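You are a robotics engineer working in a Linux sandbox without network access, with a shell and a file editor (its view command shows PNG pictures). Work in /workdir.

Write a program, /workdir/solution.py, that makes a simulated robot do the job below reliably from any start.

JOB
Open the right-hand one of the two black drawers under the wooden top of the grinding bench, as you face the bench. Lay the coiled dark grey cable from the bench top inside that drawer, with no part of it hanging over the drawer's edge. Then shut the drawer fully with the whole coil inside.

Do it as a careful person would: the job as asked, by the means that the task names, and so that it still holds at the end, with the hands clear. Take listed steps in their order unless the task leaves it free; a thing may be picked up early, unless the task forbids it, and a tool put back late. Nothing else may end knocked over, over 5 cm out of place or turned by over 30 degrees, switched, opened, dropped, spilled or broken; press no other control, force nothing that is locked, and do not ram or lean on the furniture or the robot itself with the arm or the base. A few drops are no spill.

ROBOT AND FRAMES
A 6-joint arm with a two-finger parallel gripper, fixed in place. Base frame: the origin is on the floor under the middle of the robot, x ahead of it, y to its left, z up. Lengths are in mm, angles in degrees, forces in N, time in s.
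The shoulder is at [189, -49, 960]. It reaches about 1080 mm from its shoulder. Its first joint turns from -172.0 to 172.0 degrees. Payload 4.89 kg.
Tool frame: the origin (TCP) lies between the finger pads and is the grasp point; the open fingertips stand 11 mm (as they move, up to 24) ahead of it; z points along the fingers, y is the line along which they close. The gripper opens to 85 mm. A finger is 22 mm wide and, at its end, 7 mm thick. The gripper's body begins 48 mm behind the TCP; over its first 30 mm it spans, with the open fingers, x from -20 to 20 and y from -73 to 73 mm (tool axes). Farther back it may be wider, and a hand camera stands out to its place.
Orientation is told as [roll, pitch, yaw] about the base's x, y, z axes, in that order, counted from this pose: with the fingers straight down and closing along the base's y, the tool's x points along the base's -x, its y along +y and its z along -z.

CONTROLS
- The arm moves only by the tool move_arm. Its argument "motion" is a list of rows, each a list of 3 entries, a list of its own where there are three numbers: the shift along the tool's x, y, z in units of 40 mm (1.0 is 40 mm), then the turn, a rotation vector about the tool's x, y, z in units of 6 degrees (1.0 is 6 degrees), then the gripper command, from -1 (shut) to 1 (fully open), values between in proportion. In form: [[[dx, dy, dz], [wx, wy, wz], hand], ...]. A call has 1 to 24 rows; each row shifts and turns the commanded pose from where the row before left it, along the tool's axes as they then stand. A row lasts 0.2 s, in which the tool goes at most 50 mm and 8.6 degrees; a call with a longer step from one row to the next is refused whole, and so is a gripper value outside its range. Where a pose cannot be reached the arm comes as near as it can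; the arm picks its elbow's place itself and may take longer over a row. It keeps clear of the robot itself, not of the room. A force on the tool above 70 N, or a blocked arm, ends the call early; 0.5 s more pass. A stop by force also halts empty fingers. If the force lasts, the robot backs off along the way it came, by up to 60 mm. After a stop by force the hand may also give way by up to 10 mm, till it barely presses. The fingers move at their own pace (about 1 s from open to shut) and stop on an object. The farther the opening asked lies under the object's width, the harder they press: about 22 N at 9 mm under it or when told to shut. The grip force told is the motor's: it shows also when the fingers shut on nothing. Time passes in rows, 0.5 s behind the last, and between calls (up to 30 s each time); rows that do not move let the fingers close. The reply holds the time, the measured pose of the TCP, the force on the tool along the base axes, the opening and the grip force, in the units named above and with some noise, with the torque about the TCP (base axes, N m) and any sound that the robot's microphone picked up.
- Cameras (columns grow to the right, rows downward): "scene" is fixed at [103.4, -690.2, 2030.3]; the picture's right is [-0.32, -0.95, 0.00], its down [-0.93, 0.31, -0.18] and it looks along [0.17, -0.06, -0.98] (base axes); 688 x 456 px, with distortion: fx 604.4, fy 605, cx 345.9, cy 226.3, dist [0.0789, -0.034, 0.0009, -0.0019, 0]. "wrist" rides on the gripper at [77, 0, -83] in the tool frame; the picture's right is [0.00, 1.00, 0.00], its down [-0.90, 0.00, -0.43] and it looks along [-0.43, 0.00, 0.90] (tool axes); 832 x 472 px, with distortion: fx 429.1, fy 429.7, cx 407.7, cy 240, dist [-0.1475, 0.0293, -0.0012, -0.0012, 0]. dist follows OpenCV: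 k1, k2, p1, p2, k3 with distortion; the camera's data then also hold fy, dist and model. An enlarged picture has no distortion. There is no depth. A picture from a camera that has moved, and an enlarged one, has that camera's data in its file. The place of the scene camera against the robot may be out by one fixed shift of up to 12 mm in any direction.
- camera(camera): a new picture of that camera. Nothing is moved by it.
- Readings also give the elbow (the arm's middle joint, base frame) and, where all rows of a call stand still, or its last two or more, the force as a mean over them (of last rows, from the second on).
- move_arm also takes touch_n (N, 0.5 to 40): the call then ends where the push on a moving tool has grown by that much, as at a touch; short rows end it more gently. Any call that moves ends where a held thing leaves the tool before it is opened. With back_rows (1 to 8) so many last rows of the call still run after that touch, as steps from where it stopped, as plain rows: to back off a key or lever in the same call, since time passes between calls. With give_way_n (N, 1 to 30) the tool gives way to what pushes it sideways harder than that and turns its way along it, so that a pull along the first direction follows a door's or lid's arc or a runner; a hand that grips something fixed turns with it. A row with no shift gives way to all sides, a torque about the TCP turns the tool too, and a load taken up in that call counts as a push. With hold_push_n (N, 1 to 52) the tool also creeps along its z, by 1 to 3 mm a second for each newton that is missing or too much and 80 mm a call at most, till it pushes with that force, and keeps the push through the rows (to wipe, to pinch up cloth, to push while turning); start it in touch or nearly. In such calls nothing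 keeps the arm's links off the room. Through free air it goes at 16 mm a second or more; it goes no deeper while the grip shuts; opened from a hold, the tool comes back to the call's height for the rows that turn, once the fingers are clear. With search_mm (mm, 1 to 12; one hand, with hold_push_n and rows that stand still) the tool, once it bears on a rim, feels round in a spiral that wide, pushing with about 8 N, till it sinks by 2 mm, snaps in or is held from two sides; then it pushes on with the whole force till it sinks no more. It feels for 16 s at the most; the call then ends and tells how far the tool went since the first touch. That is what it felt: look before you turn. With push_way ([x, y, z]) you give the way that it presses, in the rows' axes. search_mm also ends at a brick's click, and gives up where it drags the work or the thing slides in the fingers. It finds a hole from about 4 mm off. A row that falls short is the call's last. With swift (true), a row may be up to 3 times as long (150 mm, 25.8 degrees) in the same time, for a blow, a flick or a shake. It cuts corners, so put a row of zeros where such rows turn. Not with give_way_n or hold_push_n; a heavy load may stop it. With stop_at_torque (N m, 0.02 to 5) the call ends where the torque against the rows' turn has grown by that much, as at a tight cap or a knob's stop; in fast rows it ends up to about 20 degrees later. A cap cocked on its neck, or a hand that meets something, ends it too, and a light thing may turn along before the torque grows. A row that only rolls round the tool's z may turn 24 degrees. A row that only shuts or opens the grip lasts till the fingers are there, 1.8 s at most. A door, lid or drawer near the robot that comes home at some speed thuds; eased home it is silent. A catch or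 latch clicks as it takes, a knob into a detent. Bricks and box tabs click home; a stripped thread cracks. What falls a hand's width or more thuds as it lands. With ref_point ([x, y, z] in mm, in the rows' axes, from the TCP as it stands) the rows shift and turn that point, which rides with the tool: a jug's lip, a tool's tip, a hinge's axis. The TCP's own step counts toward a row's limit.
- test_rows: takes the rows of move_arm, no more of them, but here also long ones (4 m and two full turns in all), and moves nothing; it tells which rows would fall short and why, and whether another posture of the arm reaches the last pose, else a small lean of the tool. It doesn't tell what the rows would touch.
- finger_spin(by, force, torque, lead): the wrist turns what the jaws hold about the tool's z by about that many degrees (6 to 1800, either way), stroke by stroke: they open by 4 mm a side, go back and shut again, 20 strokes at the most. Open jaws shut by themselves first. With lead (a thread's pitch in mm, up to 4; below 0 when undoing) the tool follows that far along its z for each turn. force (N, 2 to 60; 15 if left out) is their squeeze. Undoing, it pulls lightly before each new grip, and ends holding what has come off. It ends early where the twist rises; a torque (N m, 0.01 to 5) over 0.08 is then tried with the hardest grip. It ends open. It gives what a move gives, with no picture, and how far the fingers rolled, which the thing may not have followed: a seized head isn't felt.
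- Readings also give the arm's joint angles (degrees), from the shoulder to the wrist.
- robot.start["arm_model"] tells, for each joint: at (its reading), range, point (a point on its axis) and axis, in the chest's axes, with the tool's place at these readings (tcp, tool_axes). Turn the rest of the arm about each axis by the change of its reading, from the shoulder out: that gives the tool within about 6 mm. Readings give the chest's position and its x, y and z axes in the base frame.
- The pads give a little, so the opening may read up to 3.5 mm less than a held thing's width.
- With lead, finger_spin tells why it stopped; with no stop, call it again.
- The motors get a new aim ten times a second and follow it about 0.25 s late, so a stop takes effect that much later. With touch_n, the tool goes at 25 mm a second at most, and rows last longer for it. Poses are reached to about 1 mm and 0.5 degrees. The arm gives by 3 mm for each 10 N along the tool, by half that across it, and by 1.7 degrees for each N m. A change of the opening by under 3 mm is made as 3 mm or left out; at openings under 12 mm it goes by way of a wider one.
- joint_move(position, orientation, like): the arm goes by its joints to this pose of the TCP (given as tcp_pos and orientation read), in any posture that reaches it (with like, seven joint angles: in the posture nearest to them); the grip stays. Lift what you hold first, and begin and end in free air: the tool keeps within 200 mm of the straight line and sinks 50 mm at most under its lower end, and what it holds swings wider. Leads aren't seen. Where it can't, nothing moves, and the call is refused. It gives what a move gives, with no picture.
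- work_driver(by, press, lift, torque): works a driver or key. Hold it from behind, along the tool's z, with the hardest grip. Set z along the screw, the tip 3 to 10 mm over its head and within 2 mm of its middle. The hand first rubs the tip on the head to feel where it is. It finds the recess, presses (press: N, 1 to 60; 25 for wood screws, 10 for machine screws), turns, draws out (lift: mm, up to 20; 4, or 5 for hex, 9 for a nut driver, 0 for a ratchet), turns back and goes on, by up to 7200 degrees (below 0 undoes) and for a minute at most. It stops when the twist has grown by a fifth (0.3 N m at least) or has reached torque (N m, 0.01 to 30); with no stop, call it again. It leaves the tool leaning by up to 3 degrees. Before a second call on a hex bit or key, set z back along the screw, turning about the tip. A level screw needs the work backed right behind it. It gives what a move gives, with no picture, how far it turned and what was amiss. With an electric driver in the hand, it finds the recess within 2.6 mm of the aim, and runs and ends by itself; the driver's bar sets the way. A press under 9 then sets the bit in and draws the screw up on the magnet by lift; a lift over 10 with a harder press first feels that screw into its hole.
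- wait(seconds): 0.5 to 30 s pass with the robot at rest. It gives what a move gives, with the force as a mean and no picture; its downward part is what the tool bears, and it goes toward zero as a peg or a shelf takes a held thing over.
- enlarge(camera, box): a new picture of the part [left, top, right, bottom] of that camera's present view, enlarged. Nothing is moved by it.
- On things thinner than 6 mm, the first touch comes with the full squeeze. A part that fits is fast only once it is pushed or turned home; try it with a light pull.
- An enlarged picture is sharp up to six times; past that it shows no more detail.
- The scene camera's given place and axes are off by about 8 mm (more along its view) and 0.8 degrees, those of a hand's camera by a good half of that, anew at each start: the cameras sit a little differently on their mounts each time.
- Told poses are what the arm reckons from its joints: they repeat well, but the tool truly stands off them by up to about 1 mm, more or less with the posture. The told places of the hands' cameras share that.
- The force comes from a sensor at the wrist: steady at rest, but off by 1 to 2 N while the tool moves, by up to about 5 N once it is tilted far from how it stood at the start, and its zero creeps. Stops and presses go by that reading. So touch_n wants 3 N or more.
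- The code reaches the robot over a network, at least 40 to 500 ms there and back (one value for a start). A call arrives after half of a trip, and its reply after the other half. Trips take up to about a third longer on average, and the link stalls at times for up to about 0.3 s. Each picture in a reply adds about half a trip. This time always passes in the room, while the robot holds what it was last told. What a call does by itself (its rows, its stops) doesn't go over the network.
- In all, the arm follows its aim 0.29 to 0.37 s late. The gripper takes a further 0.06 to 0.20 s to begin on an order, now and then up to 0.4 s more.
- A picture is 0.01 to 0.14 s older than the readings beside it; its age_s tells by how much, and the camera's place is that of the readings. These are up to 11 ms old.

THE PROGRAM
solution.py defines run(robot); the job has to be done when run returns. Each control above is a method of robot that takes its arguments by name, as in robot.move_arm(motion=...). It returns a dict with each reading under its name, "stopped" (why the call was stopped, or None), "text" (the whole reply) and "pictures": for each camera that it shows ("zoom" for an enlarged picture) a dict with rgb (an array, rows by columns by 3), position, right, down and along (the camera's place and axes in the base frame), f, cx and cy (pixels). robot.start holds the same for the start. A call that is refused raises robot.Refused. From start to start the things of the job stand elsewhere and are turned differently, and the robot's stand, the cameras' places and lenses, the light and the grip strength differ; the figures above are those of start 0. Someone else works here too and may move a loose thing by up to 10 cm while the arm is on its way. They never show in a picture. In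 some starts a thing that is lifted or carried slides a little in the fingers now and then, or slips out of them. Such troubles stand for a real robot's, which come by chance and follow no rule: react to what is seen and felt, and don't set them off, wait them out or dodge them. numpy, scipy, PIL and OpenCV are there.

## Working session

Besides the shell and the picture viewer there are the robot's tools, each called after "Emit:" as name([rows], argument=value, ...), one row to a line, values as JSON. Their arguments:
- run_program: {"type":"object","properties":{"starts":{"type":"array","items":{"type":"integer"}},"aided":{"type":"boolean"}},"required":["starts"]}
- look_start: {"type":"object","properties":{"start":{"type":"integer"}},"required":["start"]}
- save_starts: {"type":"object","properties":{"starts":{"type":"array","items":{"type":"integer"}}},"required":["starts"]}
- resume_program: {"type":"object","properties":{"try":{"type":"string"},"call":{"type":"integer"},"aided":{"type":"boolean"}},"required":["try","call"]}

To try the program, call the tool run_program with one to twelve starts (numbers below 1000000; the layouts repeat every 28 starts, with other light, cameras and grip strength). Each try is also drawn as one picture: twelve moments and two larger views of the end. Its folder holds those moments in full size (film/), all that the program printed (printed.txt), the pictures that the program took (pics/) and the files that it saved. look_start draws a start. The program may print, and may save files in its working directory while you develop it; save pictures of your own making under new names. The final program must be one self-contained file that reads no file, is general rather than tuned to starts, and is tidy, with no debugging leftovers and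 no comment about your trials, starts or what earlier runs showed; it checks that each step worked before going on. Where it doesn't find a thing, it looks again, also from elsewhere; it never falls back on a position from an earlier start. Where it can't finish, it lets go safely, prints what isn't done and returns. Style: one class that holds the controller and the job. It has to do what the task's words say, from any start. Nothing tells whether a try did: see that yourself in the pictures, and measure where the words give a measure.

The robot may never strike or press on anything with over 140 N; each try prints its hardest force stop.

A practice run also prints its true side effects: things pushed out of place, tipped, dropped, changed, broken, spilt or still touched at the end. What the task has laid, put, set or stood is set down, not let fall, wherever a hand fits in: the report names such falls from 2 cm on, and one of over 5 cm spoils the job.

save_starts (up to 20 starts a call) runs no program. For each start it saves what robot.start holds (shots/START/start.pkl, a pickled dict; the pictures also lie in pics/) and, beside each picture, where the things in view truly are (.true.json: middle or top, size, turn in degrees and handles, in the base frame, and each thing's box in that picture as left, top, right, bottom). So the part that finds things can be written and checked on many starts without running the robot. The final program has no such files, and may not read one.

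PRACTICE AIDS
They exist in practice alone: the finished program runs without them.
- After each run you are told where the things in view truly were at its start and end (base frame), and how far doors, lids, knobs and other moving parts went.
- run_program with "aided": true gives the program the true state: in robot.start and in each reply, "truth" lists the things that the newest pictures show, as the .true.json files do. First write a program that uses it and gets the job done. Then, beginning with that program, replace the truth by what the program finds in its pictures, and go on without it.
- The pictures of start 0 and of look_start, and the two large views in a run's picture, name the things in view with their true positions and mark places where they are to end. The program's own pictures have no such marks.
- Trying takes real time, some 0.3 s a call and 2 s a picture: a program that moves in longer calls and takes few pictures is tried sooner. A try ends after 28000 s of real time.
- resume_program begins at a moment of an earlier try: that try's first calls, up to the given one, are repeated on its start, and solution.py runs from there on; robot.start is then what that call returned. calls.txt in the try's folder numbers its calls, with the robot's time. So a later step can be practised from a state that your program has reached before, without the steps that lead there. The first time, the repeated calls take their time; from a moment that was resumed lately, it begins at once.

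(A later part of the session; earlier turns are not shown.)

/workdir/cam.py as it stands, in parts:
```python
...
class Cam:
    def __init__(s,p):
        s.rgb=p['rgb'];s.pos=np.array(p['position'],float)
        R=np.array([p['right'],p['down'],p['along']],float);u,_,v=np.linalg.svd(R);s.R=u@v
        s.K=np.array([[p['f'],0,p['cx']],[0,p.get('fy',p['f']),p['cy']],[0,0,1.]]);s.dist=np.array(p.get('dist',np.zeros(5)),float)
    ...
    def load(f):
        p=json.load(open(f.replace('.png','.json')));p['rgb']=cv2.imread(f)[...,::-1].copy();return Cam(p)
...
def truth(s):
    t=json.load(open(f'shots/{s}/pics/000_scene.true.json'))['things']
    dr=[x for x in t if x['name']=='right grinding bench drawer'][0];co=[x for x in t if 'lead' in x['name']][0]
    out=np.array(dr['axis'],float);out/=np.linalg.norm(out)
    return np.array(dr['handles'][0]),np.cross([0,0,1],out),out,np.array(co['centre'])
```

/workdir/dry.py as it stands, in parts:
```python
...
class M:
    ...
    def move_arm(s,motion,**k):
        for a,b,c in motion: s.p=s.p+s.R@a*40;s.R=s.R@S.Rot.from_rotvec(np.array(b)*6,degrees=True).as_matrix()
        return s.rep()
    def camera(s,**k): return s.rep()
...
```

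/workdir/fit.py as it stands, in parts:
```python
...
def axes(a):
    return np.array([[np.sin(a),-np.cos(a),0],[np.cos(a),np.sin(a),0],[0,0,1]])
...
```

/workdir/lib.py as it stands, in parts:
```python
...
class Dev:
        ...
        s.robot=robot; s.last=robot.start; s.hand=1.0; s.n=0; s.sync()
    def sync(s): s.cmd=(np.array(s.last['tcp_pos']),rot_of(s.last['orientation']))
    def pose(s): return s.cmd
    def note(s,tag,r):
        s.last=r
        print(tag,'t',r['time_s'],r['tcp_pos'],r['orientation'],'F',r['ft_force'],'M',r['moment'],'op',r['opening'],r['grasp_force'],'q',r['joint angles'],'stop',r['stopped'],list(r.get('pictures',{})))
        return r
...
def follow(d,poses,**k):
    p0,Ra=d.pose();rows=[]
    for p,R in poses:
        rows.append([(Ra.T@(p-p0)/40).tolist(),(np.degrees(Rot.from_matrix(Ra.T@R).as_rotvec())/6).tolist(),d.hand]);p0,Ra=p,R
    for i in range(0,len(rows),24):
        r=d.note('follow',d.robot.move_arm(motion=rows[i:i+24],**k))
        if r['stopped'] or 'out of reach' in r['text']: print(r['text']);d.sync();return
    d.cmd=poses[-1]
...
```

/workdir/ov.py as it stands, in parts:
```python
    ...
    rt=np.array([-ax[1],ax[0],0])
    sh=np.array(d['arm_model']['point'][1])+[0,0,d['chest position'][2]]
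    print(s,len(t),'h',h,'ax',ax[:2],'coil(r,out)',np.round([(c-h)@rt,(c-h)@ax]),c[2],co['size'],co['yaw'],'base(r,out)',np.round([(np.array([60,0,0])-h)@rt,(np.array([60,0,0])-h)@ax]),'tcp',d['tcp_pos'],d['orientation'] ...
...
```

View /workdir/runs/011_start33/film.png

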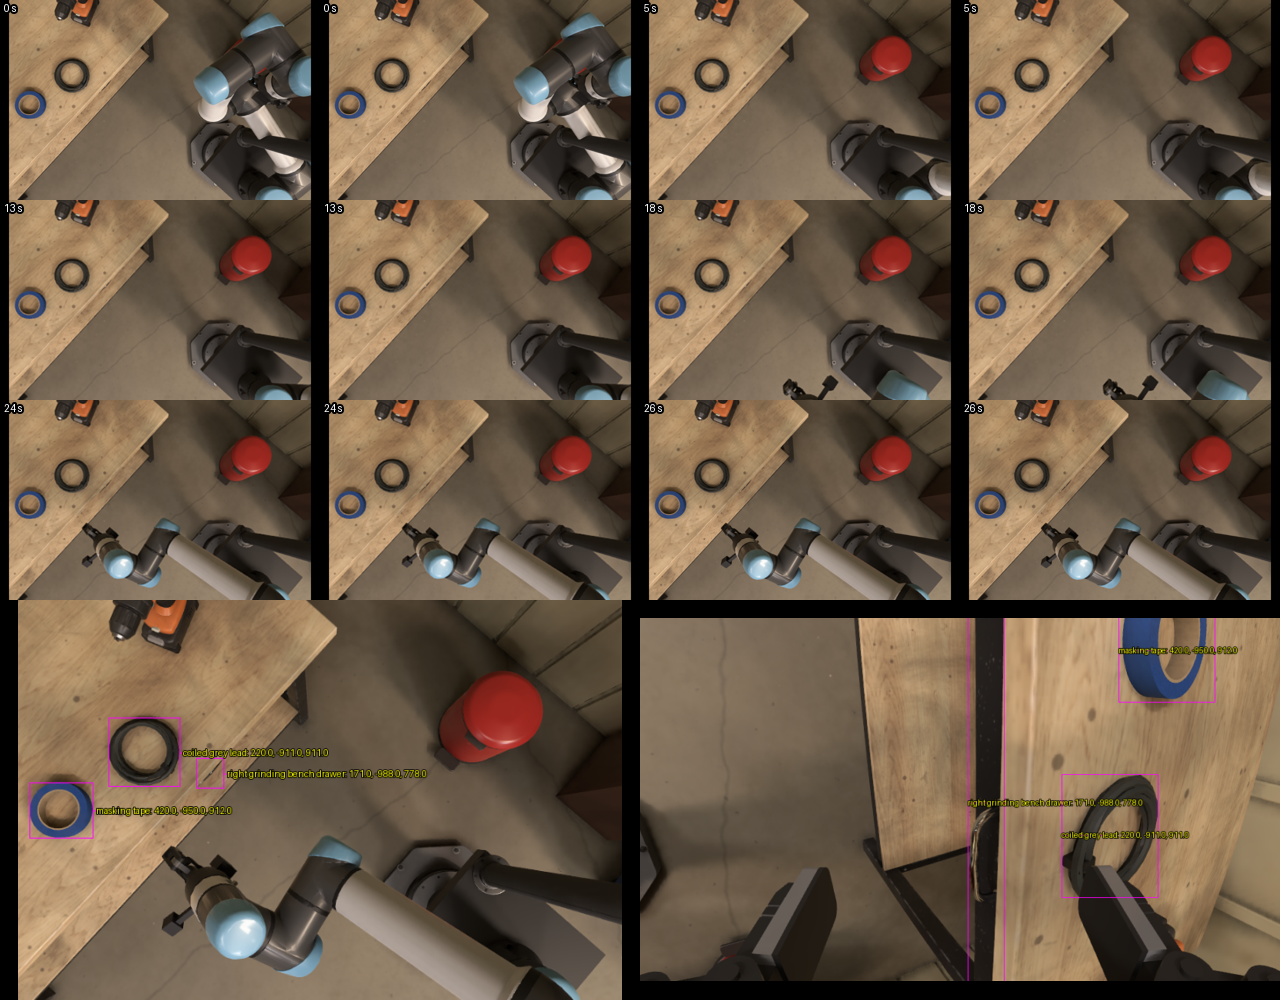

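```bash
cd /workdir; cat > main.py <<'E'
"""Open the bench's right-hand drawer, lay the coiled cable in it and shut it again.

Lengths are in mm and angles in degrees; a pose is a 4 x 4 matrix. Places are given in the
bench frame: its origin is on the floor under the middle of the top's front edge, x points to
the right as one faces the bench, y to the wall and z up.
"""
import itertools
from types import SimpleNamespace

import cv2
import numpy as np
from scipy import ndimage
from scipy.spatial.transform import Rotation

X, Y, Z = range(3)
UP = np.array([0.0, 0.0, 1.0])


class CableJob:
    """The arm's controller and the job. A step that fails raises RuntimeError."""

    # The arm and its stand. Joint vectors leave out the reading of the fixed third joint.
    UPPER_ARM, FOREARM, WRIST_SIDE, WRIST_LINK, HAND = 425.0, 392.0, 134.0, 100.0, 242.0
    JOINT_LOW = np.array([-165, -85, 12, -60, 12, -170])
    JOINT_HIGH = np.array([165, 105, 158, 266, 165, 170])
    FINGERS_DOWN = np.diag([-1.0, 1.0, -1.0, 1.0])
    STAND = np.array([[[-115, -225, 0], [195, 145, 800]],
                      [[-105, -200, 0], [-55, -150, 2000]]], float)
    WIDE_OPEN = 85.0

    # The build of the bench; boxes are given by their lowest and highest corners.
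    HALF_WIDTH, DEPTH, TOP, TOP_UNDERSIDE = 750.0, 650.0, 900.0, 860.0
    FURNITURE = np.array([[[-750, 0, 860], [750, 650, 900]],
                          [[-690, 45, 0], [690, 650, 860]],
                          [[-2000, 650, 0], [2000, 900, 2500]],
                          [[1300, -2000, 0], [1500, 900, 2500]]], float)
    UNMAPPED = np.array([[[-750, 60, 900], [750, 650, 1200]]], float)
    HANDLE = np.array([329.0, 6.0, 798.0])

    # The build of a drawer, from the middle of its handle's bar: front, sides and floor.
    DRAWER = np.array([[[-328, 39, -60], [328, 62, 60]],
                       [[-328, 39, -60], [-309, 500, 55]],
                       [[309, 39, -60], [328, 500, 55]],
                       [[-328, 39, -60], [328, 500, -51]]], float)
    BOW = np.array([[[-72, -6, -7], [72, 39, 7]]], float)
    BAR_GRIP, BAR_GAP, BAR_BITE = (7.0, 17.0), 36.0, 7.0
    REGRIP_TRAVEL, FULL_TRAVELS, LEAST_TRAVEL = 115.0, (295.0, 275.0, 255.0), 245.0

    # The coil: a ring with a round wall.
    RING, WALL = 56.0, 11.0
    WALL_GRIP, WALL_GAP, RELEASE_GAP = (13.0, 32.0), 52.0, 42.0
    HOVER, CARRY_HEIGHT = 70.0, 1000.0

    VOXEL = 10.0

    def __init__(self, robot):
        self.robot = robot
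        self.reading = robot.start
        model = robot.start["arm_model"]
        self.shoulder = np.add(robot.start["chest position"], model["point"][0])
        self.aim = self.measured_pose()     # the commanded pose, in the base frame
        self.gap = self.WIDE_OPEN           # the commanded opening
        self.bench = np.eye(4)              # the bench frame in the base frame
        self.handle = self.HANDLE.copy()    # the middle of the bar with the drawer shut
        self.travel = 0.0                   # how far the drawer stands open
        self.top_views = []                 # hand camera views of the bench top
        self.room_on_top = None             # distances to the things that stand there
        self.holding = None                 # "coil" or "handle"
        self.random = np.random.default_rng(0)
        self.camera_mount = (np.linalg.inv(self.aim)
                             @ self.camera_pose(robot.start["pictures"]["wrist"]))

    # ------------------------------------------------------------------ geometry

    @staticmethod
    def shift(x=0.0, y=0.0, z=0.0):
        offset = np.stack(np.broadcast_arrays(x, y, z), -1)
        pose = np.broadcast_to(np.eye(4), offset.shape[:-1] + (4, 4)).copy()
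        pose[..., :3, 3] = offset
        return pose

    @staticmethod
    def turn(axis, degrees):
        angle, i, j = np.radians(degrees), (axis + 1) % 3, (axis + 2) % 3
        pose = np.broadcast_to(np.eye(4), np.shape(angle) + (4, 4)).copy()
        pose[..., i, i] = pose[..., j, j] = np.cos(angle)
        pose[..., j, i], pose[..., i, j] = np.sin(angle), -np.sin(angle)
        return pose

    @staticmethod
    def place(pose, points):
        """Points (..., n, 3) of a frame, given in the frame in which it has this pose."""
        return points @ np.swapaxes(pose[..., :3, :3], -1, -2) + pose[..., None, :3, 3]

    @staticmethod
    def combinations(*values):
        """Every combination of the values, as one array for each argument."""
        return np.array(list(itertools.product(*values)), float).T

    @staticmethod
    def ring(radius, count):
        angles = np.arange(count) * 2 * np.pi / count
        return radius * np.stack([np.cos(angles), np.sin(angles), 0 * angles], -1)

    @staticmethod
    def line(start, end, count):
        """Poses on the straight way from start to end, both included."""
        parts = np.linspace(0, 1, count)[:, None]
        twist = Rotation.from_matrix(start[:3, :3].T @ end[:3, :3]).as_rotvec()
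        poses = np.tile(start, (count, 1, 1))
        poses[:, :3, :3] = start[:3, :3] @ Rotation.from_rotvec(parts * twist).as_matrix()
        poses[:, :3, 3] += parts * (end[:3, 3] - start[:3, 3])
        return poses

    @staticmethod
    def steps(poses):
        """The shifts and rotation vectors from each pose to the next, in its own axes."""
        moves = np.linalg.inv(poses[:-1]) @ poses[1:]
        return moves[:, :3, 3], Rotation.from_matrix(moves[:, :3, :3]).as_rotvec(degrees=True)

    # ------------------------------------------------------------------ the arm

    def measured_pose(self):
        pose = self.shift(*self.reading["tcp_pos"])
        pose[:3, :3] = Rotation.from_euler("xyz", self.reading["orientation"],
                                           degrees=True).as_matrix()
        return pose @ self.FINGERS_DOWN

    def joints(self):
        return np.delete(np.array(self.reading["joint angles"], float), 2)

    def on_bench(self, pose):
        return np.linalg.inv(self.bench) @ pose

    def links(self, joints):
        """Base frame poses of the upper arm, the forearm, the wrist and the tool."""
        pan, lift, elbow, pitch, side, roll = np.moveaxis(joints, -1, 0)
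        upper = self.shift(*self.shoulder) @ self.turn(Z, pan) @ self.turn(Y, lift)
        fore = upper @ self.shift(z=self.UPPER_ARM) @ self.turn(Y, elbow)
        wrist = fore @ self.shift(0, self.WRIST_SIDE, self.FOREARM) @ self.turn(Y, -pitch)
        tool = (wrist @ self.shift(self.WRIST_LINK) @ self.turn(X, 90 - side)
                @ self.FINGERS_DOWN @ self.turn(Z, roll) @ self.shift(z=self.HAND))
        return upper, fore, wrist, tool

    def solve(self, poses):
        """Joint angles for tool poses, elbow up and facing them; NaN where there are none."""
        poses = self.bench @ poses
        x, y, z = np.moveaxis(poses[..., :3, 3] - self.HAND * poses[..., :3, 2] - self.shoulder,
                              -1, 0)
        with np.errstate(invalid="ignore"):
            ahead = np.sqrt(x * x + y * y - self.WRIST_SIDE ** 2)
            pan = np.degrees(np.arctan2(y, x) - np.arctan2(self.WRIST_SIDE, ahead))
            hand = self.turn(Z, -pan) @ poses @ self.FINGERS_DOWN
            side = np.degrees(np.arccos(-hand[..., 1, 2]))
            roll = -np.degrees(np.arctan2(hand[..., 1, 0], hand[..., 1, 1]))
            slope = np.arctan2(hand[..., 0, 2], hand[..., 2, 2])
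            out, up = ahead - self.WRIST_LINK * np.cos(slope), z + self.WRIST_LINK * np.sin(slope)
            elbow = np.arccos((out * out + up * up - self.UPPER_ARM ** 2 - self.FOREARM ** 2)
                              / (2 * self.UPPER_ARM * self.FOREARM))
            lift = np.arctan2(out, up) - np.arctan2(self.FOREARM * np.sin(elbow),
                                                    self.UPPER_ARM + self.FOREARM * np.cos(elbow))
            joints = np.stack([pan, *np.degrees([lift, elbow, lift + elbow - slope]), side, roll],
                              -1)
            usable = ((joints > self.JOINT_LOW) & (joints < self.JOINT_HIGH)).all(-1) & (ahead > 90)
        return np.where(usable[..., None], joints, np.nan)

    @staticmethod
    def finger_reach(gap):
        """How far the fingertips stand ahead of the TCP at this opening."""
        return np.sqrt(57.5 ** 2 - (gap / 2 - 5.5) ** 2) - 33.0

    def body(self, joints, gap):
        """The arm as groups of spheres, each as (centres in the base frame, radii)."""
        half, tip = gap / 2, self.finger_reach(gap)
        crank = np.array([57 + gap / 14, -64 - gap / 3.7])
        knuckle = np.array([half + 25, tip - 51])
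        pad = [(half + 4, tip - back, 4.5) for back in (4, 13, 23, 33)]
        finger = [(half + 11, tip - 41, 9), (*knuckle, 8), (*(knuckle + crank) / 2, 10),
                  (*crank, 10), (half / 2 + 10, -52, 12)]
        pads, fingers = ([(x, side * y, z, r) for y, z, r in part
                          for x in (-7, 7) for side in (-1, 1)] for part in (pad, finger))
        groups = {
            "upper": (0, [(0, 0, 0, 78), (0, 70, 0, 64), (0, 145, 0, 68), (0, 145, 425, 66),
                          (0, 70, 425, 60)] + [(0, 138, z, 52) for z in range(70, 400, 70)]),
            "fore": (1, [(0, 7, 0, 62), (0, -10, 392, 48)]
                     + [(0, 7, z, 45) for z in range(70, 370, 55)]),
            "wrist": (2, [(0, -65, 0, 44), (-15, 0, 0, 48), (50, 0, 0, 44)]),
            "flange": (3, [(0, 0, z, 46) for z in (-262, -225, -185)]),
            "hand": (3, fingers + [(0, 0, -148, 42), (0, 0, -105, 44), (0, -22, -76, 24),
                                   (0, 22, -76, 24), (80, 0, -93, 25), (52, 0, -110, 16),
                                   (-34, 0, -102, 22)]),
            "pads": (3, pads)}
        links = self.links(joints)
        return {name: (self.place(links[link], np.array(spheres)[:, :3]), np.array(spheres)[:, 3])
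                for name, (link, spheres) in groups.items()}

    # ------------------------------------------------------------------ clearance

    @staticmethod
    def box_distance(points, boxes):
        """The signed distance from each point to the nearest box."""
        nearest = np.inf
        for low, high in boxes:
            x, y, z = np.moveaxis(np.maximum(low - points, points - high), -1, 0)
            outside = np.sqrt(sum(np.maximum(side, 0) ** 2 for side in (x, y, z)))
            nearest = np.minimum(nearest, outside + np.minimum(np.maximum(np.maximum(x, y), z), 0))
        return nearest

    def thing_distance(self, points):
        """The distance from each point to the things on the bench top."""
        if self.room_on_top is None:
            return self.box_distance(points, self.UNMAPPED)
        cells = (points - [-self.HALF_WIDTH, 0, self.TOP]) / self.VOXEL - 0.5
        inside = np.clip(cells, 0, np.array(self.room_on_top.shape) - 1)
        room = ndimage.map_coordinates(self.room_on_top, np.moveaxis(inside, -1, 0), order=1)
        return np.hypot(room, np.linalg.norm(cells - inside, axis=-1) * self.VOXEL)

    def room_distance(self, points, travel, touching=False):
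        """The distance from each point to the bench, the drawer and the things on the top.

        With touching, what is meant to be touched (top, drawer floor, handle) is left out."""
        in_drawer = points - self.handle + np.multiply.outer(travel, [0, 1, 0])[..., None, :]
        lifted = np.maximum(points, [-np.inf, -np.inf, self.TOP + 50])
        over_top = (points[..., Y:Z] > 0) & (points[..., Z:] > self.TOP - 20)
        furniture = np.where(over_top, lifted, points) if touching else points
        drawer = self.DRAWER[:3] if touching else np.vstack([self.DRAWER, self.BOW])
        return np.minimum.reduce([self.box_distance(furniture, self.FURNITURE),
                                  self.box_distance(in_drawer, drawer),
                                  self.thing_distance(points)])

    def clearance(self, joints, gap, travel=None, touching=False):
        """How far the arm stays from the room and from itself; -inf where out of reach."""
        reached = np.isfinite(joints).all(-1)
        travel = np.broadcast_to(self.travel if travel is None else travel, reached.shape)
        result = np.full(reached.shape, -np.inf)
        body, to_bench, distances = self.body(joints[reached], gap), np.linalg.inv(self.bench), []
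        for name, (centres, radii) in body.items():
            spare = 0 if name in ("hand", "pads") else 12
            distances.append(self.room_distance(self.place(to_bench, centres), travel[reached],
                                                touching and name == "pads") - radii - spare)
            stand = self.STAND[1:] if name == "upper" else self.STAND
            distances.append(self.box_distance(centres, stand) - radii)
        for first, second in (("wrist", "upper"), ("flange", "upper"), ("hand", "upper"),
                              ("hand", "fore")):
            (ours, our_radii), (theirs, their_radii) = body[first], body[second]
            apart = np.linalg.norm(ours[:, :, None] - theirs[:, None], axis=-1)
            distances.append((apart - their_radii).min(-1) - our_radii - 5)
        result[reached] = np.concatenate(distances, -1).min(-1)
        return result

    def path_clearance(self, poses, gap, travel=None, touching=False):
        """The least clearance along paths of tool poses (..., n, 4, 4)."""
        joints = self.solve(poses)
        unbroken = (np.abs(np.diff(joints, axis=-2)) < 40).all((-1, -2))
        joints = np.where(unbroken[..., None, None], joints, np.nan)
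        return self.clearance(joints, gap, travel, touching).min(-1)

    # ------------------------------------------------------------------ motion

    def follow(self, poses, **options):
        """Take the tool through these base frame poses, one to a row. False if it stopped."""
        for first in range(0, len(poses), 24):
            part = np.concatenate([self.aim[None], poses[first:first + 24]])
            hand = float(2 * self.gap / self.WIDE_OPEN - 1)
            rows = [[(shift / 40).tolist(), (twist / 6).tolist(), hand]
                    for shift, twist in zip(*self.steps(part))]
            self.reading = self.robot.move_arm(motion=rows, **options)
            self.aim = part[-1]
            if self.reading["stopped"] or "out of reach" in self.reading["text"]:
                way = np.concatenate([self.line(a, b, 30) for a, b in zip(part, part[1:])])
                off = np.linalg.norm((way - self.measured_pose())[:, :3] * [80, 80, 80, 1],
                                     axis=(1, 2))
                self.aim = way[off.argmin()] if off.min() < 6 else self.measured_pose()
                return False
        return True

    def move(self, pose, step=30.0, **options):
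        """Move straight to a pose, step mm to a row. False if the move stopped early."""
        end = self.bench @ pose
        shift, twist = map(np.linalg.norm, self.steps(np.array([self.aim, end])))
        count = int(max(shift / step, twist / 7)) + 2
        return self.follow(self.line(self.aim, end, count)[1:], **options)

    def move_by(self, offset, **options):
        return self.move(self.shift(*offset) @ self.on_bench(self.aim), **options)

    def set_gap(self, gap):
        """Work the fingers with the arm at rest; gives the opening that they end at."""
        self.gap = gap
        self.follow(self.aim[None])
        return self.reading["opening"]

    def route(self, goal, margin=18.0):
        """Joint waypoints that lead clear of everything to the goal, or None."""
        start, gap = self.joints(), max(self.gap, self.reading["opening"])
        floor = min(margin, *self.clearance(np.array([start, goal]), gap)) - 1.5
        for count, spread in ((1, 0.0), (60, 0.6), (120, 1.0), (200, 1.6)):
            parts = np.sort(self.random.uniform(size=(count, 2, 1)), 1) if spread else [[[0.5]]]
            noise = self.random.normal(size=(count, 1, 6)) * [15, 18, 22, 22, 12, 8] * spread
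            vias = start + (goal - start) * np.array(parts) + noise
            if spread:
                vias = np.clip(vias, self.JOINT_LOW, self.JOINT_HIGH)
            ways = np.concatenate([np.tile(start, (count, 1, 1)), vias,
                                   np.tile(goal, (count, 1, 1))], 1)
            room = self.clearance(np.linspace(ways[:, :-1], ways[:, 1:], 20, axis=2), gap)
            cost = (np.linalg.norm(np.diff(ways, axis=1), axis=-1).sum(1)
                    + np.maximum(margin - room, 0).sum((1, 2)))
            cost[room.min((1, 2)) < floor] = np.inf
            if np.isfinite(cost).any():
                return ways[cost.argmin(), 1:] if spread else goal[None]
        return None

    def go_to(self, pose):
        """Travel through free air to a pose. False if no clear way leads there."""
        if np.abs((self.aim - self.measured_pose())[:3] * [150, 150, 150, 1]).max() > 3:
            self.aim = self.measured_pose()
        goal = self.solve(pose)
        waypoints = self.route(goal) if np.isfinite(goal).all() else None
        if waypoints is None:
            return False
        for start, end in zip([self.joints(), *waypoints], waypoints):
            fine = self.links(np.linspace(start, end, 101))[-1]
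            shift, twist = (np.linalg.norm(s, axis=1).max() * 100 for s in self.steps(fine))
            count = int(max(shift / 40, twist / 7.2, np.abs(end - start).max() / 8)) + 2
            if not self.follow(self.links(np.linspace(start, end, count))[-1][1:]):
                raise RuntimeError("the arm was held up on its way")
        return True

    def stand_up(self, toward):
        """Raise the arm by its joints into the working posture, facing a base frame point."""
        facing = np.degrees(np.arctan2(*(toward - self.shoulder)[1::-1])) - 17
        for pan, lift in itertools.product((facing, self.joints()[0], 0), (-10, 5, -25)):
            pan = np.clip(pan, -100, 120)
            joints = np.array([pan, lift, 70 - lift, 70, 90, 0])
            pose = self.links(joints)[-1]
            angles = Rotation.from_matrix((pose @ self.FINGERS_DOWN)[:3, :3])
            try:
                self.reading = self.robot.joint_move(
                    position=pose[:3, 3].tolist(), like=np.insert(joints, 2, 0).tolist(),
                    orientation=angles.as_euler("xyz", degrees=True).tolist())
            except self.robot.Refused:
                continue
            self.aim = self.measured_pose()
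            if np.abs(self.joints() - joints).max() < 5:
                return
        raise RuntimeError("the arm found no way into its working posture")

    # ------------------------------------------------------------------ pictures

    def camera_pose(self, picture):
        left, _, right = np.linalg.svd(
            np.column_stack([picture["right"], picture["down"], picture["along"]]))
        pose = self.shift(*picture["position"])
        pose[:3, :3] = left @ right
        return pose

    def project(self, view, points):
        """Pixel places of base frame points; far outside the picture for those not in view."""
        local = ((points - view.pose[:3, 3]) @ view.pose[:3, :3]).astype(np.float32)
        depth = np.maximum(local[..., Z], 1e-3)
        x, y = (np.clip(local[..., axis] / depth, -2, 2) for axis in (X, Y))
        r2 = x * x + y * y
        k1, k2, p1, p2, k3 = view.dist
        gain = 1 + r2 * (k1 + r2 * (k2 + r2 * k3))
        u = view.cx + view.f * (x * gain + 2 * p1 * x * y + p2 * (r2 + 2 * x * x))
        v = view.cy + view.fy * (y * gain + 2 * p2 * x * y + p1 * (r2 + 2 * y * y))
        return np.where((depth > 20) & (r2 < 2.2), u, np.float32(-9999)), v

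    def sample(self, view, image, points, frame=None):
        """A view's image at points (..., n, 3) of the bench frame; NaN where not seen."""
        points = self.place(self.bench if frame is None else frame, points)
        u, v = (a.reshape(-1, points.shape[-2]) for a in self.project(view, points))
        return cv2.remap(image, u, v, cv2.INTER_LINEAR,
                         borderValue=np.nan).reshape(points.shape[:-1])

    def develop(self, picture, margin):
        """Work a picture up into a view, with the robot itself blanked out to NaN."""
        view = SimpleNamespace(
            pose=self.camera_pose(picture), f=float(picture["f"]), cx=float(picture["cx"]),
            cy=float(picture["cy"]), fy=float(picture.get("fy", picture["f"])),
            dist=[float(k) for k in picture.get("dist", [0] * 5)])
        rgb = cv2.GaussianBlur(np.asarray(picture["rgb"], np.float32), (0, 0), 1.0)
        robot = np.zeros(rgb.shape[:2], np.uint8)
        for centres, radii in self.body(self.joints(), self.reading["opening"]).values():
            depths = (centres - view.pose[:3, 3]) @ view.pose[:3, 2]
            for u, v, depth, radius in zip(*self.project(view, centres), depths, radii):
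                if u > -9000 and depth > 2 * radius + 20:
                    cv2.circle(robot, (int(u), int(v)), int(view.f * (radius + margin) / depth),
                               1, -1)
        blank = np.where(robot, np.nan, 0).astype(np.float32)

        red, green, blue = np.moveaxis(np.log(rgb + 6), -1, 0)
        warmth = red - blue
        hue = red - green - 0.42 * warmth
        brown = (np.abs(hue) < 0.16) & (warmth > 0.15) & (warmth < 1.1) & (robot == 0)
        glow = np.where(brown, rgb @ [1, 0.3, -1], 0)
        wood = glow >= np.percentile(glow, 90)
        warmth_off, hue_off, light_off = (a - np.median(a[wood]) for a in (warmth, hue, green))
        foreign = ((np.where(warmth_off < 0, warmth_off / 0.2, warmth_off / 0.45) ** 2
                    + (hue_off / 0.09) ** 2 + (np.minimum(light_off, 0) / 1.3) ** 2 > 1)
                   & (rgb[..., 0] < 240))
        view.light = np.log(rgb.max(-1) + 6) + blank
        view.tone = green + 1.5 * np.clip(warmth, 0, 0.7) + blank
        view.foreign = cv2.medianBlur(foreign.astype(np.uint8), 5) + blank
        view.green = green - (red + blue) / 2 + blank
        return view

    def look(self, camera="wrist"):
        picture = self.robot.camera(camera=camera)["pictures"][camera]
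        return self.develop(picture, 5 if camera == "wrist" else 35)

    def look_from(self, eye, target, slack=80.0):
        """Take the hand camera to about this place, aim it at the target and give its view."""
        *offsets, roll = self.combinations(np.arange(-2, 3), np.arange(-3, 3), np.arange(-2, 2),
                                           (0, -25, 25))
        eyes = eye + slack * np.stack(offsets, -1)
        x, y, z = (target - eyes).T
        poses = (self.shift(*eyes.T) @ self.turn(Z, np.degrees(np.arctan2(-x, np.abs(y))))
                 @ self.turn(X, np.degrees(np.arctan2(np.copysign(np.hypot(x, y), y), -z)))
                 @ self.FINGERS_DOWN @ self.turn(Z, roll) @ np.linalg.inv(self.camera_mount))
        cost = np.linalg.norm(np.multiply(offsets, [[1], [1.3], [1.3]]), axis=0) + np.abs(roll) / 15
        cost[(self.clearance(self.solve(poses), self.WIDE_OPEN) < 28) | (y < 0)] = np.inf
        if self.gap < self.WIDE_OPEN:
            self.set_gap(self.WIDE_OPEN)
        for best in np.argsort(cost)[:4]:
            if np.isfinite(cost[best]) and self.go_to(poses[best]):
                return self.look()
        raise RuntimeError("the hand camera cannot be brought to a place to look from")

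    # ------------------------------------------------------------------ finding the bench

    def outline(self):
        """Points on the bench's edges, each with the way to its brighter side; top first."""
        def edge(start, end, count, bright):
            return np.hstack([np.linspace(start, end, count), np.tile(bright, (count, 1))])

        edges = [edge((-740, 0, 860), (740, 0, 860), 50, (0, 0.8, 0.6))]
        edges += [edge((750 * s, 20, 900), (750 * s, 380, 900), 12, (-s, 0, 0)) for s in (-1, 1)]
        edges += [edge((-630, 55, 235), (630, 55, 235), 30, (0, 1.5, 0)),
                  edge((-630, 45, 730), (630, 45, 730), 16, (0, -0.8, -0.6))]
        edges += [edge((670 * leg + 20 * s, 65, 300), (670 * leg + 20 * s, 65, 700), 4, (s, 0, 0))
                  for leg in (-1, 1) for s in (-1, 1)]
        return np.hsplit(np.vstack(edges), 2)

    def bench_frames(self, guesses):
        """Bench frames for rows of (heading, offset along the edge, distance of the edge)."""
        return self.turn(Z, guesses[..., 0]) @ self.shift(guesses[..., 1], guesses[..., 2])

    def bench_match(self, views, guesses, width):
        """How well each guess lays the bench's outline on the edges that the views show."""
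        frames, (points, bright) = self.bench_frames(guesses), self.outline()
        if width < 6:
            points, bright = points[points[:, Z] > 850], bright[points[:, Z] > 850]
        surface = self.combinations(np.linspace(-680, 680, 9), (50, 200, 500), (self.TOP,)).T
        match = 0
        for view in views:
            contrast = (self.sample(view, view.tone, points + width * bright, frames)
                        - self.sample(view, view.tone, points - width * bright, frames))
            eye = (np.linalg.inv(frames) @ view.pose)[:, None, :3, 3]
            rise = (self.TOP_UNDERSIDE - points[:, Z]) / (eye[..., Z] - points[:, Z])
            hidden = (points[:, Z] < 850) & (points[:, Y] + (eye[..., Y] - points[:, Y]) * rise
                                             > -width)
            soft = 0.5 if width > 6 else 2.5
            match = match + np.nansum(np.tanh(contrast / soft) * ~hidden, -1)
            if width > 6:
                match -= np.nansum(self.sample(view, view.foreign, surface, frames), -1)
        return match

    def refine_bench(self, views, guesses, widths):
        """Climb from each guess to a better one; gives the best and its match."""
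        moves = self.combinations((-0.06, -0.03, 0, 0.03, 0.06), (-3, -1, 0, 1, 3),
                                  (-0.8, -0.4, 0, 0.4, 0.8)).T
        for width in widths:
            near = guesses[:, None] + moves * width
            match = self.bench_match(views, near.reshape(-1, 3), width).reshape(len(near), -1)
            guesses = near[np.arange(len(near)), match.argmax(1)]
        self.bench_guess = guesses[match.max(1).argmax()]
        self.bench = self.bench_frames(self.bench_guess)
        return match.max()

    def search_bench(self, views):
        """Find the bench anywhere round the robot; gives how well it matches."""
        spots = self.combinations(np.arange(-900, 901, 90), np.arange(200, 1050, 35)).T
        starts = []
        for heading in np.arange(0, 360, 4):
            guesses = np.column_stack([np.full(len(spots), heading), spots])
            match = self.bench_match(views, guesses, 32)
            starts += [(match[best], *guesses[best]) for best in np.argsort(-match)[:5]]
        guesses = np.array(sorted(starts, reverse=True))[:30, 1:]
        return self.refine_bench(views, guesses, (30, 20, 14, 10))

    def handle_match(self, view, xs, ys, zs):
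        """How much a bright bar on black shows at each place of a grid, as (y, z, x)."""
        places = np.stack(np.meshgrid(ys, zs, xs, indexing="ij"), -1)[..., [2, 0, 1]]
        across = np.cross(places - self.on_bench(view.pose)[:3, 3], [1, 0, 0])
        across /= np.linalg.norm(across, axis=-1, keepdims=True)
        bar = np.mean([self.sample(view, view.light, places + across * off)
                       for off in (-4, -2, 0, 2, 4)], 0)
        ground = np.maximum(*(self.sample(view, view.light, places + across * off)
                              for off in (-12, 12)))
        return np.nan_to_num(np.clip(bar - ground, -0.3, 1.0))

    def find_handle(self, views):
        """The middle of the right-hand handle's bar, from views of unlike height, or None."""
        xs, ys, zs = (middle + np.arange(-reach, reach + 0.1, step) for middle, reach, step
                      in zip(self.HANDLE, (140, 24, 24), (2.0, 1.0, 1.0)))
        match = np.array([self.handle_match(view, xs, ys, zs) for view in views])
        bars = ndimage.uniform_filter1d(match, 40, axis=-1)
        prior = np.hypot.outer(ys - self.HANDLE[Y], zs - self.HANDLE[Z])[..., None] ** 2 / 2500
        y, z, x = np.unravel_index((bars.mean(0) - prior).argmax(), bars.shape[1:])
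        x = ndimage.uniform_filter1d(match[:, y, z].mean(0), 60, mode="constant").argmax()
        if bars[:, y, z, x].min() < 0.15 or abs(xs[x] - self.HANDLE[X]) > 45:
            return None
        return np.array([xs[x], ys[y], zs[z]])

    def bar_depth(self, view):
        """The y at which a view shows the bar of the nearly shut drawer, or None."""
        ys = self.handle[Y] + np.arange(-60, 15, 0.5)
        match = self.handle_match(view, self.handle[X] + np.arange(-40, 41, 2.0), ys,
                                  self.handle[Z:]).mean((1, 2))
        return ys[match.argmax()] if match.max() > 0.15 else None

    def drawer_travel(self, view):
        """How far a view from above shows the drawer's black front drawn out, or None."""
        travels = np.arange(40, 420, 2.0)
        eye = self.on_bench(view.pose)[:3, 3]
        face = self.handle[Y] + self.DRAWER[0, 0, Y] - travels
        height = self.handle[Z] + np.where(eye[Y] < face, *self.DRAWER[0, :, Z])
        xs = self.handle[X] + np.r_[-310:-90:12, 100:320:12]
        edge = np.stack(np.broadcast_arrays(xs, face[:, None], height[:, None]), -1)
        contrast = (self.sample(view, view.light, edge - [0, 6, 0])
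                    - self.sample(view, view.light, edge + [0, 6, 0]))
        match = np.nansum(np.tanh(contrast), 1)
        return travels[match.argmax()] if match.max() > 8 else None

    # ------------------------------------------------------------------ finding the coil

    def ring_search(self, view, image, low, high, height, contrast):
        """The best ring centre in a level rectangle, and how much of a ring shows there."""
        step, rim = 3.0, 30
        xs, ys = (np.arange(a - rim * step, b + rim * step, step) for a, b in zip(low, high))
        plan = self.sample(view, image, np.stack(np.broadcast_arrays(xs, ys[:, None], height), -1))
        plan = cv2.blur(plan, (3, 3))

        def moved(offset):
            x, y = np.rint(offset[:2] / step).astype(int) + rim
            return plan[y:y + len(ys) - 2 * rim, x:x + len(xs) - 2 * rim]

        match = np.mean([np.nan_to_num(contrast(*(moved(way * r) for r in (28, self.RING, 84))))
                         for way in self.ring(1.0, 32)], 0)
        match = cv2.blur(match, (3, 3))
        y, x = np.unravel_index(match.argmax(), match.shape)
        return np.array([xs[x + rim], ys[y + rim], height]), match[y, x]

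    def coil_on_top(self, view):
        """The centre of the dark ring on the wood, or None."""
        centre, match = self.ring_search(
            view, view.light, (-self.HALF_WIDTH, -20), (self.HALF_WIDTH, self.DEPTH),
            self.TOP + self.WALL,
            lambda inner, wall, outer: np.clip((np.fmin(inner, outer) - wall) / 0.6, -1, 1))
        if match < 0.4:
            return None
        ways, radii = self.ring(1.0, 72), np.arange(25.0, 90.0)
        for _ in range(3):
            light = self.sample(view, view.light, centre + ways[:, None] * radii[:, None])
            rise = np.nan_to_num(light[:, 4:] - light[:, :-4])
            inner, outer = rise[:, :30].argmin(1), 30 + rise[:, 30:].argmax(1)
            sharp = (rise[:, :30].min(1) < -0.2) & (rise[:, 30:].max(1) > 0.2)
            middle = (radii[inner + 2] + radii[outer + 2]) / 2 - self.RING
            weight = sharp / (1 + (middle / 6) ** 2)
            if sharp.sum() > 20:
                centre[:2] += np.linalg.lstsq(ways[:, :2] * weight[:, None], middle * weight,
                                              rcond=None)[0]
        return centre

    def coil_in_drawer(self, view):
        """The centre of the grey ring lying on the drawer's black floor, or None."""
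        inside = self.handle[:2] - [0, self.travel]
        low = inside + [self.DRAWER[1, 1, X] + 60, self.DRAWER[0, 1, Y] + 55]
        high = np.array([inside[X] + self.DRAWER[2, 0, X] - 60, 110])
        centre, match = self.ring_search(
            view, view.light + 4 * view.green, low, high, self.drawer_floor() + self.WALL,
            lambda inner, wall, outer: np.clip((wall - np.fmax(inner, outer)) / 0.2, -0.5, 1))
        return centre if match > 0.3 else None

    def drawer_floor(self):
        return self.handle[Z] + self.DRAWER[3, 1, Z]

    def map_things(self, coil):
        """Carve the space over the top: what any view shows in front of bare wood is free."""
        xs, ys, zs = (np.arange(low, high, self.VOXEL) + self.VOXEL / 2 for low, high in (
            (-self.HALF_WIDTH, self.HALF_WIDTH), (0, self.DEPTH), (self.TOP, self.TOP + 320)))
        cells = np.stack(np.meshgrid(xs, ys, zs, indexing="ij"), -1)
        seen = np.array([self.sample(view, view.foreign, cells) for view in self.top_views])
        eye = self.on_bench(self.top_views[-1].pose)[:3, 3]
        with np.errstate(divide="ignore", invalid="ignore"):
            behind = eye + (cells - eye) * ((coil[Z] - eye[Z]) / (cells[..., Z:] - eye[Z]))
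        seen[-1][np.linalg.norm(behind - coil, axis=-1) < self.RING + 30] = 0
        taken = (seen > 0.1).any(0) & ~(seen < 0.1).any(0)
        taken[..., :2] |= seen[-1][..., :2] > 0.9
        taken = ndimage.binary_opening(taken, np.ones((2, 1, 1))) | ndimage.binary_opening(
            taken, np.ones((1, 2, 1)))
        parts, _ = ndimage.label(ndimage.binary_dilation(taken), np.ones((3, 3, 3)))
        taken &= np.isin(parts, parts[..., 0][taken[..., 0]])
        taken[0, -1, 0] = True
        self.room_on_top = (ndimage.distance_transform_edt(~taken) - 0.7) * self.VOXEL

    # ------------------------------------------------------------------ step 1: the survey

    def survey(self):
        """Find the bench and the handle of its right-hand drawer."""
        pictures = self.robot.start["pictures"]
        views = [self.develop(pictures["scene"], 35), self.develop(pictures["wrist"], 5)]
        self.search_bench(views)
        if not np.abs(self.solve(self.on_bench(self.aim)) - self.joints()).max() < 5:
            self.stand_up(self.place(self.bench, self.HANDLE[None])[0])
        for attempt in range(4):
            side = (0, -150, 150, 0)[attempt]
            views.append(self.look_from([200 + side, -230, 1400], np.array([280, 90, 880])))
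            self.search_bench(views)
            self.shut_view = [self.HANDLE[X] + side / 3, -290, 1100], self.HANDLE + [0, 0, 60]
            high = self.look_from(*self.shut_view, slack=50)
            self.refine_bench([views[-1], high], self.bench_guess[None], (20, 12, 8, 4, 3, 2))
            if self.find_handle([high]) is not None:
                self.top_views = [views[-1], high]
                low = self.look_from([self.HANDLE[X] + side / 3, -240, 870], self.HANDLE, slack=35)
                handle = self.find_handle([high, low])
                if handle is not None:
                    self.handle = handle
                    self.shut_depth = self.bar_depth(high)
                    return
            views.append(high)
        raise RuntimeError("the right-hand drawer's handle was not found")

    # ------------------------------------------------------------------ steps 2 and 4: the drawer

    def bar_pose(self, grip, travel, back=0.0):
        """The tool's pose for a grip (tilt, lean, side) on the bar, drawn back along itself."""
        tilt, lean, side = grip
        return (self.shift(self.handle[X], self.handle[Y] - travel, self.handle[Z])
                @ self.turn(X, tilt) @ self.turn(Y, lean) @ self.turn(Z, 90 - 90 * side)
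                @ self.FINGERS_DOWN @ self.shift(z=-self.BAR_BITE - back))

    def plan_drawer(self):
        """Choose a level grip for under the top, and a steep one for the rest of the way."""
        def room(grips, start, end, back=0.0, gap=self.BAR_GRIP[1]):
            travels = np.linspace(start, end, 6)
            poses = self.bar_pose(grips[..., None], travels, np.linspace(0, back, 6))
            return self.path_clearance(poses, gap, travels, touching=True)

        def room_at(grips, travel):
            return np.minimum(room(grips, travel, travel, self.HOVER, self.BAR_GAP), 14)

        leans, middle = (0, -15, 15, -30, 30), self.REGRIP_TRAVEL
        level = self.combinations((72, 78, 84), leans, (-1, 1))
        steep = self.combinations((45, 38, 32, 26, 55), leans, (-1, 1))
        level_room = np.minimum(room_at(level, 0), room(level, 0, middle))
        level_cost = np.abs(level[1]) / 5 + level[0] / 6 - level_room
        for full in self.FULL_TRAVELS:
            steep_room = np.minimum.reduce([room_at(steep, middle), room(steep, middle, full),
                                            room_at(steep, full)])
            steep_cost = np.abs(steep[1]) / 5 + np.abs(steep[0] - 38) / 10 - steep_room
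            cost = np.add.outer(level_cost, steep_cost)
            cost[~np.outer(level_room > 3, steep_room > 5)
                 | np.not_equal.outer(level[2], steep[2])] = np.inf
            for best in np.argsort(cost, axis=None)[:20]:
                i, j = np.unravel_index(best, cost.shape)
                swing = self.bar_pose(np.linspace(level[:, i], steep[:, j], 8).T, middle)
                if np.isfinite(cost[i, j]) and self.path_clearance(swing, 30, middle, True) > 3:
                    self.level_grip, self.steep_grip = level[:, i], steep[:, j]
                    self.full_travel = full
                    return
        raise RuntimeError("the arm cannot draw the drawer out from where it stands")

    def holds(self, widths):
        return widths[0] < self.reading["opening"] < widths[1]

    def yield_to_bar(self):
        """Take the bar's place from where it has pulled the hand, so that nothing is strained."""
        pulled = (self.on_bench(self.measured_pose()) - self.on_bench(self.aim))[:3, 3]
        self.handle += pulled * [1, 0, 1]

    def grip_bar(self):
        self.holding = "handle"
        self.set_gap(0)
        if not self.holds(self.BAR_GRIP):
            raise RuntimeError("the fingers missed the handle")
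        self.yield_to_bar()

    def take_bar(self, grip):
        self.gap = self.BAR_GAP
        if not self.go_to(self.bar_pose(grip, self.travel, self.HOVER)):
            raise RuntimeError("no clear way leads to the handle")
        self.holding = "handle"
        if not (self.move(self.bar_pose(grip, self.travel, 40))
                and self.move(self.bar_pose(grip, self.travel), step=5, touch_n=8)):
            raise RuntimeError("the hand met something on its way to the handle")
        self.grip_bar()

    def change_grip(self, old, new):
        """Swing the loosened hand round the bar and grip it anew."""
        self.set_gap(30)
        swing = self.bar_pose(np.linspace(old, new, 12)[1:].T, self.travel)
        if not self.follow(self.bench @ swing):
            raise RuntimeError("the hand was held up at the handle")
        self.grip_bar()

    def slide_drawer(self, grip, travel, **options):
        """Move the held drawer along its runners to this travel."""
        count = int(abs(travel - self.travel) / 100) + 2
        for stop in np.linspace(self.travel, travel, count)[1:]:
            free = self.move(self.bar_pose(grip, stop), **{"step": 12, **options})
            if not self.holds(self.BAR_GRIP):
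                raise RuntimeError("the handle slipped out of the fingers")
            here = self.on_bench(self.aim)[Y, 3]
            self.travel = self.bar_pose(grip, 0)[Y, 3] - here
            if not free:
                raise RuntimeError("the drawer does not run freely")
            self.yield_to_bar()

    def leave_bar(self):
        self.set_gap(self.BAR_GAP)
        self.move(self.on_bench(self.aim) @ self.shift(z=-self.HOVER), step=15)
        self.holding = None

    def look_into_drawer(self):
        """Look down on the open drawer, and take its travel from what shows."""
        middle = np.array([self.handle[X], self.handle[Y] + 30 - self.travel / 2, 800])
        view = self.look_from(middle + [0, -110, 430], middle - [0, 15, 0], slack=50)
        travel = self.drawer_travel(view)
        if travel is None or abs(travel - self.travel) > 10:
            self.travel = self.shut_gap() if travel is None else travel
        return view

    def shut_gap(self):
        """How far the drawer stands from shut, as seen from where it was first measured."""
        depth = self.bar_depth(self.look_from(*self.shut_view, slack=50))
        if depth is None:
            raise RuntimeError("the handle cannot be seen")
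        return max(self.shut_depth - depth, 0.0)

    def open_drawer(self):
        self.plan_drawer()
        if self.travel < self.REGRIP_TRAVEL:
            self.take_bar(self.level_grip)
            self.slide_drawer(self.level_grip, self.travel + 22, step=2, touch_n=40)
            self.slide_drawer(self.level_grip, self.REGRIP_TRAVEL)
            self.change_grip(self.level_grip, self.steep_grip)
        else:
            self.take_bar(self.steep_grip)
        self.slide_drawer(self.steep_grip, self.full_travel)
        self.leave_bar()
        self.look_into_drawer()
        if self.travel < self.LEAST_TRAVEL:
            raise RuntimeError("the drawer is not open far enough")

    def shut_drawer(self):
        if self.travel > self.REGRIP_TRAVEL:
            self.take_bar(self.steep_grip)
            self.slide_drawer(self.steep_grip, self.REGRIP_TRAVEL)
            self.change_grip(self.steep_grip, self.level_grip)
        else:
            self.take_bar(self.level_grip)
        if self.travel > 25:
            self.slide_drawer(self.level_grip, 25, step=5, touch_n=25)
        self.move(self.bar_pose(self.level_grip, -18), step=2, touch_n=18)
        self.travel = 0.0
        self.leave_bar()
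        self.travel = self.shut_gap()
        if self.travel > 3:
            raise RuntimeError(f"the drawer still stands {self.travel:.0f} mm open")

    # ------------------------------------------------------------------ step 3: the coil

    def wall_pose(self, grip, centre):
        """The tool's pose for a grip (bearing, side, tilt) on the wall of a coil lying flat."""
        bearing, side, tilt = grip
        sin, cos = np.sin(np.radians(np.abs(tilt))), np.cos(np.radians(tilt))
        bite = (self.WALL - 1.0 - 11.0 * sin) / cos
        return (self.shift(*centre) @ self.turn(Z, bearing) @ self.shift(y=self.RING)
                @ self.turn(Z, 90 - 90 * side) @ self.FINGERS_DOWN @ self.turn(Y, tilt)
                @ self.shift(z=bite - self.finger_reach(2 * self.WALL)))

    def raised(self, poses, heights):
        """Poses raised by these heights, and drawn back by half of the tool's tilt."""
        way = UP - poses[..., :3, 2]
        offsets = way[..., None, :] * (np.reshape(heights, (-1, 1)) / way[..., None, Z:])
        return self.shift(*np.moveaxis(offsets, -1, 0)) @ poses[..., None, :, :]

    def coil_clearance(self, poses, grip, touching):
        """The least clearance of the held coil, level or sagging, along paths of poses."""
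        rim = self.ring(self.RING, 20) - [0, self.RING, 0]
        rims = np.vstack([rim, self.place(self.turn(X, 14), rim)]) + [0, self.RING, 0]
        held = np.linalg.inv(self.wall_pose((0, *grip[1:]), (0, 0, 0)))
        points = self.place(poses @ held, rims)
        return (self.room_distance(points, self.travel, touching) - self.WALL - 3).min((-1, -2))

    def plan_setting_down(self, grip, lifted, centre):
        """The way from the lifted pose to over the drawer and the pose on its floor, or None."""
        front = self.handle[Y] + self.DRAWER[0, 1, Y] - self.travel
        bearing, x, y = self.combinations(np.arange(0, 360, 15), (-180, -90, 0, 90, 180),
                                          (-10, 0, 10))
        spots = (self.handle[X] + x, front / 2 + y, self.drawer_floor() + self.WALL)
        downs = self.wall_pose((bearing, *grip[1:]), spots)
        rises = np.linspace(0, self.CARRY_HEIGHT - downs[0, Z, 3], 9)
        shafts = self.shift(z=rises) @ downs[:, None]
        room = np.minimum(self.path_clearance(shafts, self.RELEASE_GAP, touching=True),
                          self.coil_clearance(shafts, grip, True))
        rolls = self.solve(shafts[:, -1])[:, 5] - self.solve(lifted)[5]
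        cost = (np.abs(rolls) / 25 + np.abs(spots[X] - centre[X]) / 60 + np.abs(x) / 200
                - np.minimum(room, 32))
        cost[~(room > 8)] = np.inf
        for best in np.argsort(cost)[:12]:
            if np.isfinite(cost[best]):
                way = self.line(lifted, shafts[best, -1], 24)
                if min(self.path_clearance(way, 2 * self.WALL),
                       self.coil_clearance(way, grip, False)) > 8:
                    return shafts[best, -1], downs[best]
        return None

    def plan_pick(self, centre, last=None):
        """A grip on the coil's wall from which it can be taken into the drawer."""
        grips = self.combinations(np.arange(0, 360, 12), (-1, 1), (0, 8, 16, 24, 32, 40, 48, 56))
        shafts = self.raised(self.wall_pose(grips, centre), np.linspace(0, self.HOVER, 5))
        room = self.path_clearance(shafts, self.WALL_GAP, touching=True)
        joints = self.solve(shafts[:, -1])
        cost = (grips[2] / 2 - np.minimum(room, 25) + np.abs(joints[:, 5]) / 40
                + np.maximum(25 - joints[:, 2], 0) / 2)
        if last is not None:
            cost -= 8 * (grips.T == last).all(1)
        cost[~(room > 2)] = np.inf
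        for best in np.argsort(cost)[:15]:
            if np.isfinite(cost[best]):
                grip, shaft = grips[:, best], shafts[best]
                drop = self.plan_setting_down(grip, shaft[-1], centre)
                if drop is not None:
                    return SimpleNamespace(grip=grip, centre=centre, low=shaft[0], high=shaft[-1],
                                           over_drawer=drop[0], in_drawer=drop[1])
        raise RuntimeError("no grip on the coil is in reach and clear of other things")

    def find_coil(self):
        """The coil's centre on the bench top, looked for from several places, or None."""
        for x, y, z, x_aim in ((self.handle[X] - 120, -40, 1330, self.handle[X] - 120),
                               (self.handle[X] + 50, -120, 1400, self.handle[X] + 50),
                               (-50, -120, 1400, -200)):
            view = self.look_from([x, y, z], np.array([x_aim, 260, self.TOP]))
            centre = self.coil_on_top(view)
            if centre is not None:
                self.top_views.append(view)
                return centre
        return None

    def hover_over_coil(self, centre):
        """Bring the open fingers over the coil's wall, following it if it has been moved."""
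        plan = None
        for _ in range(5):
            self.map_things(centre)
            plan = self.plan_pick(centre, plan and plan.grip)
            self.gap = self.WALL_GAP
            if not self.go_to(plan.high):
                raise RuntimeError("no clear way leads to the coil")
            view = self.look()
            centre = self.coil_on_top(view)
            if centre is None:
                raise RuntimeError("the coil is no longer where it was seen")
            if np.linalg.norm(centre - plan.centre) < 12:
                plan.low = self.wall_pose(plan.grip, centre)
                plan.centre = centre
                return plan
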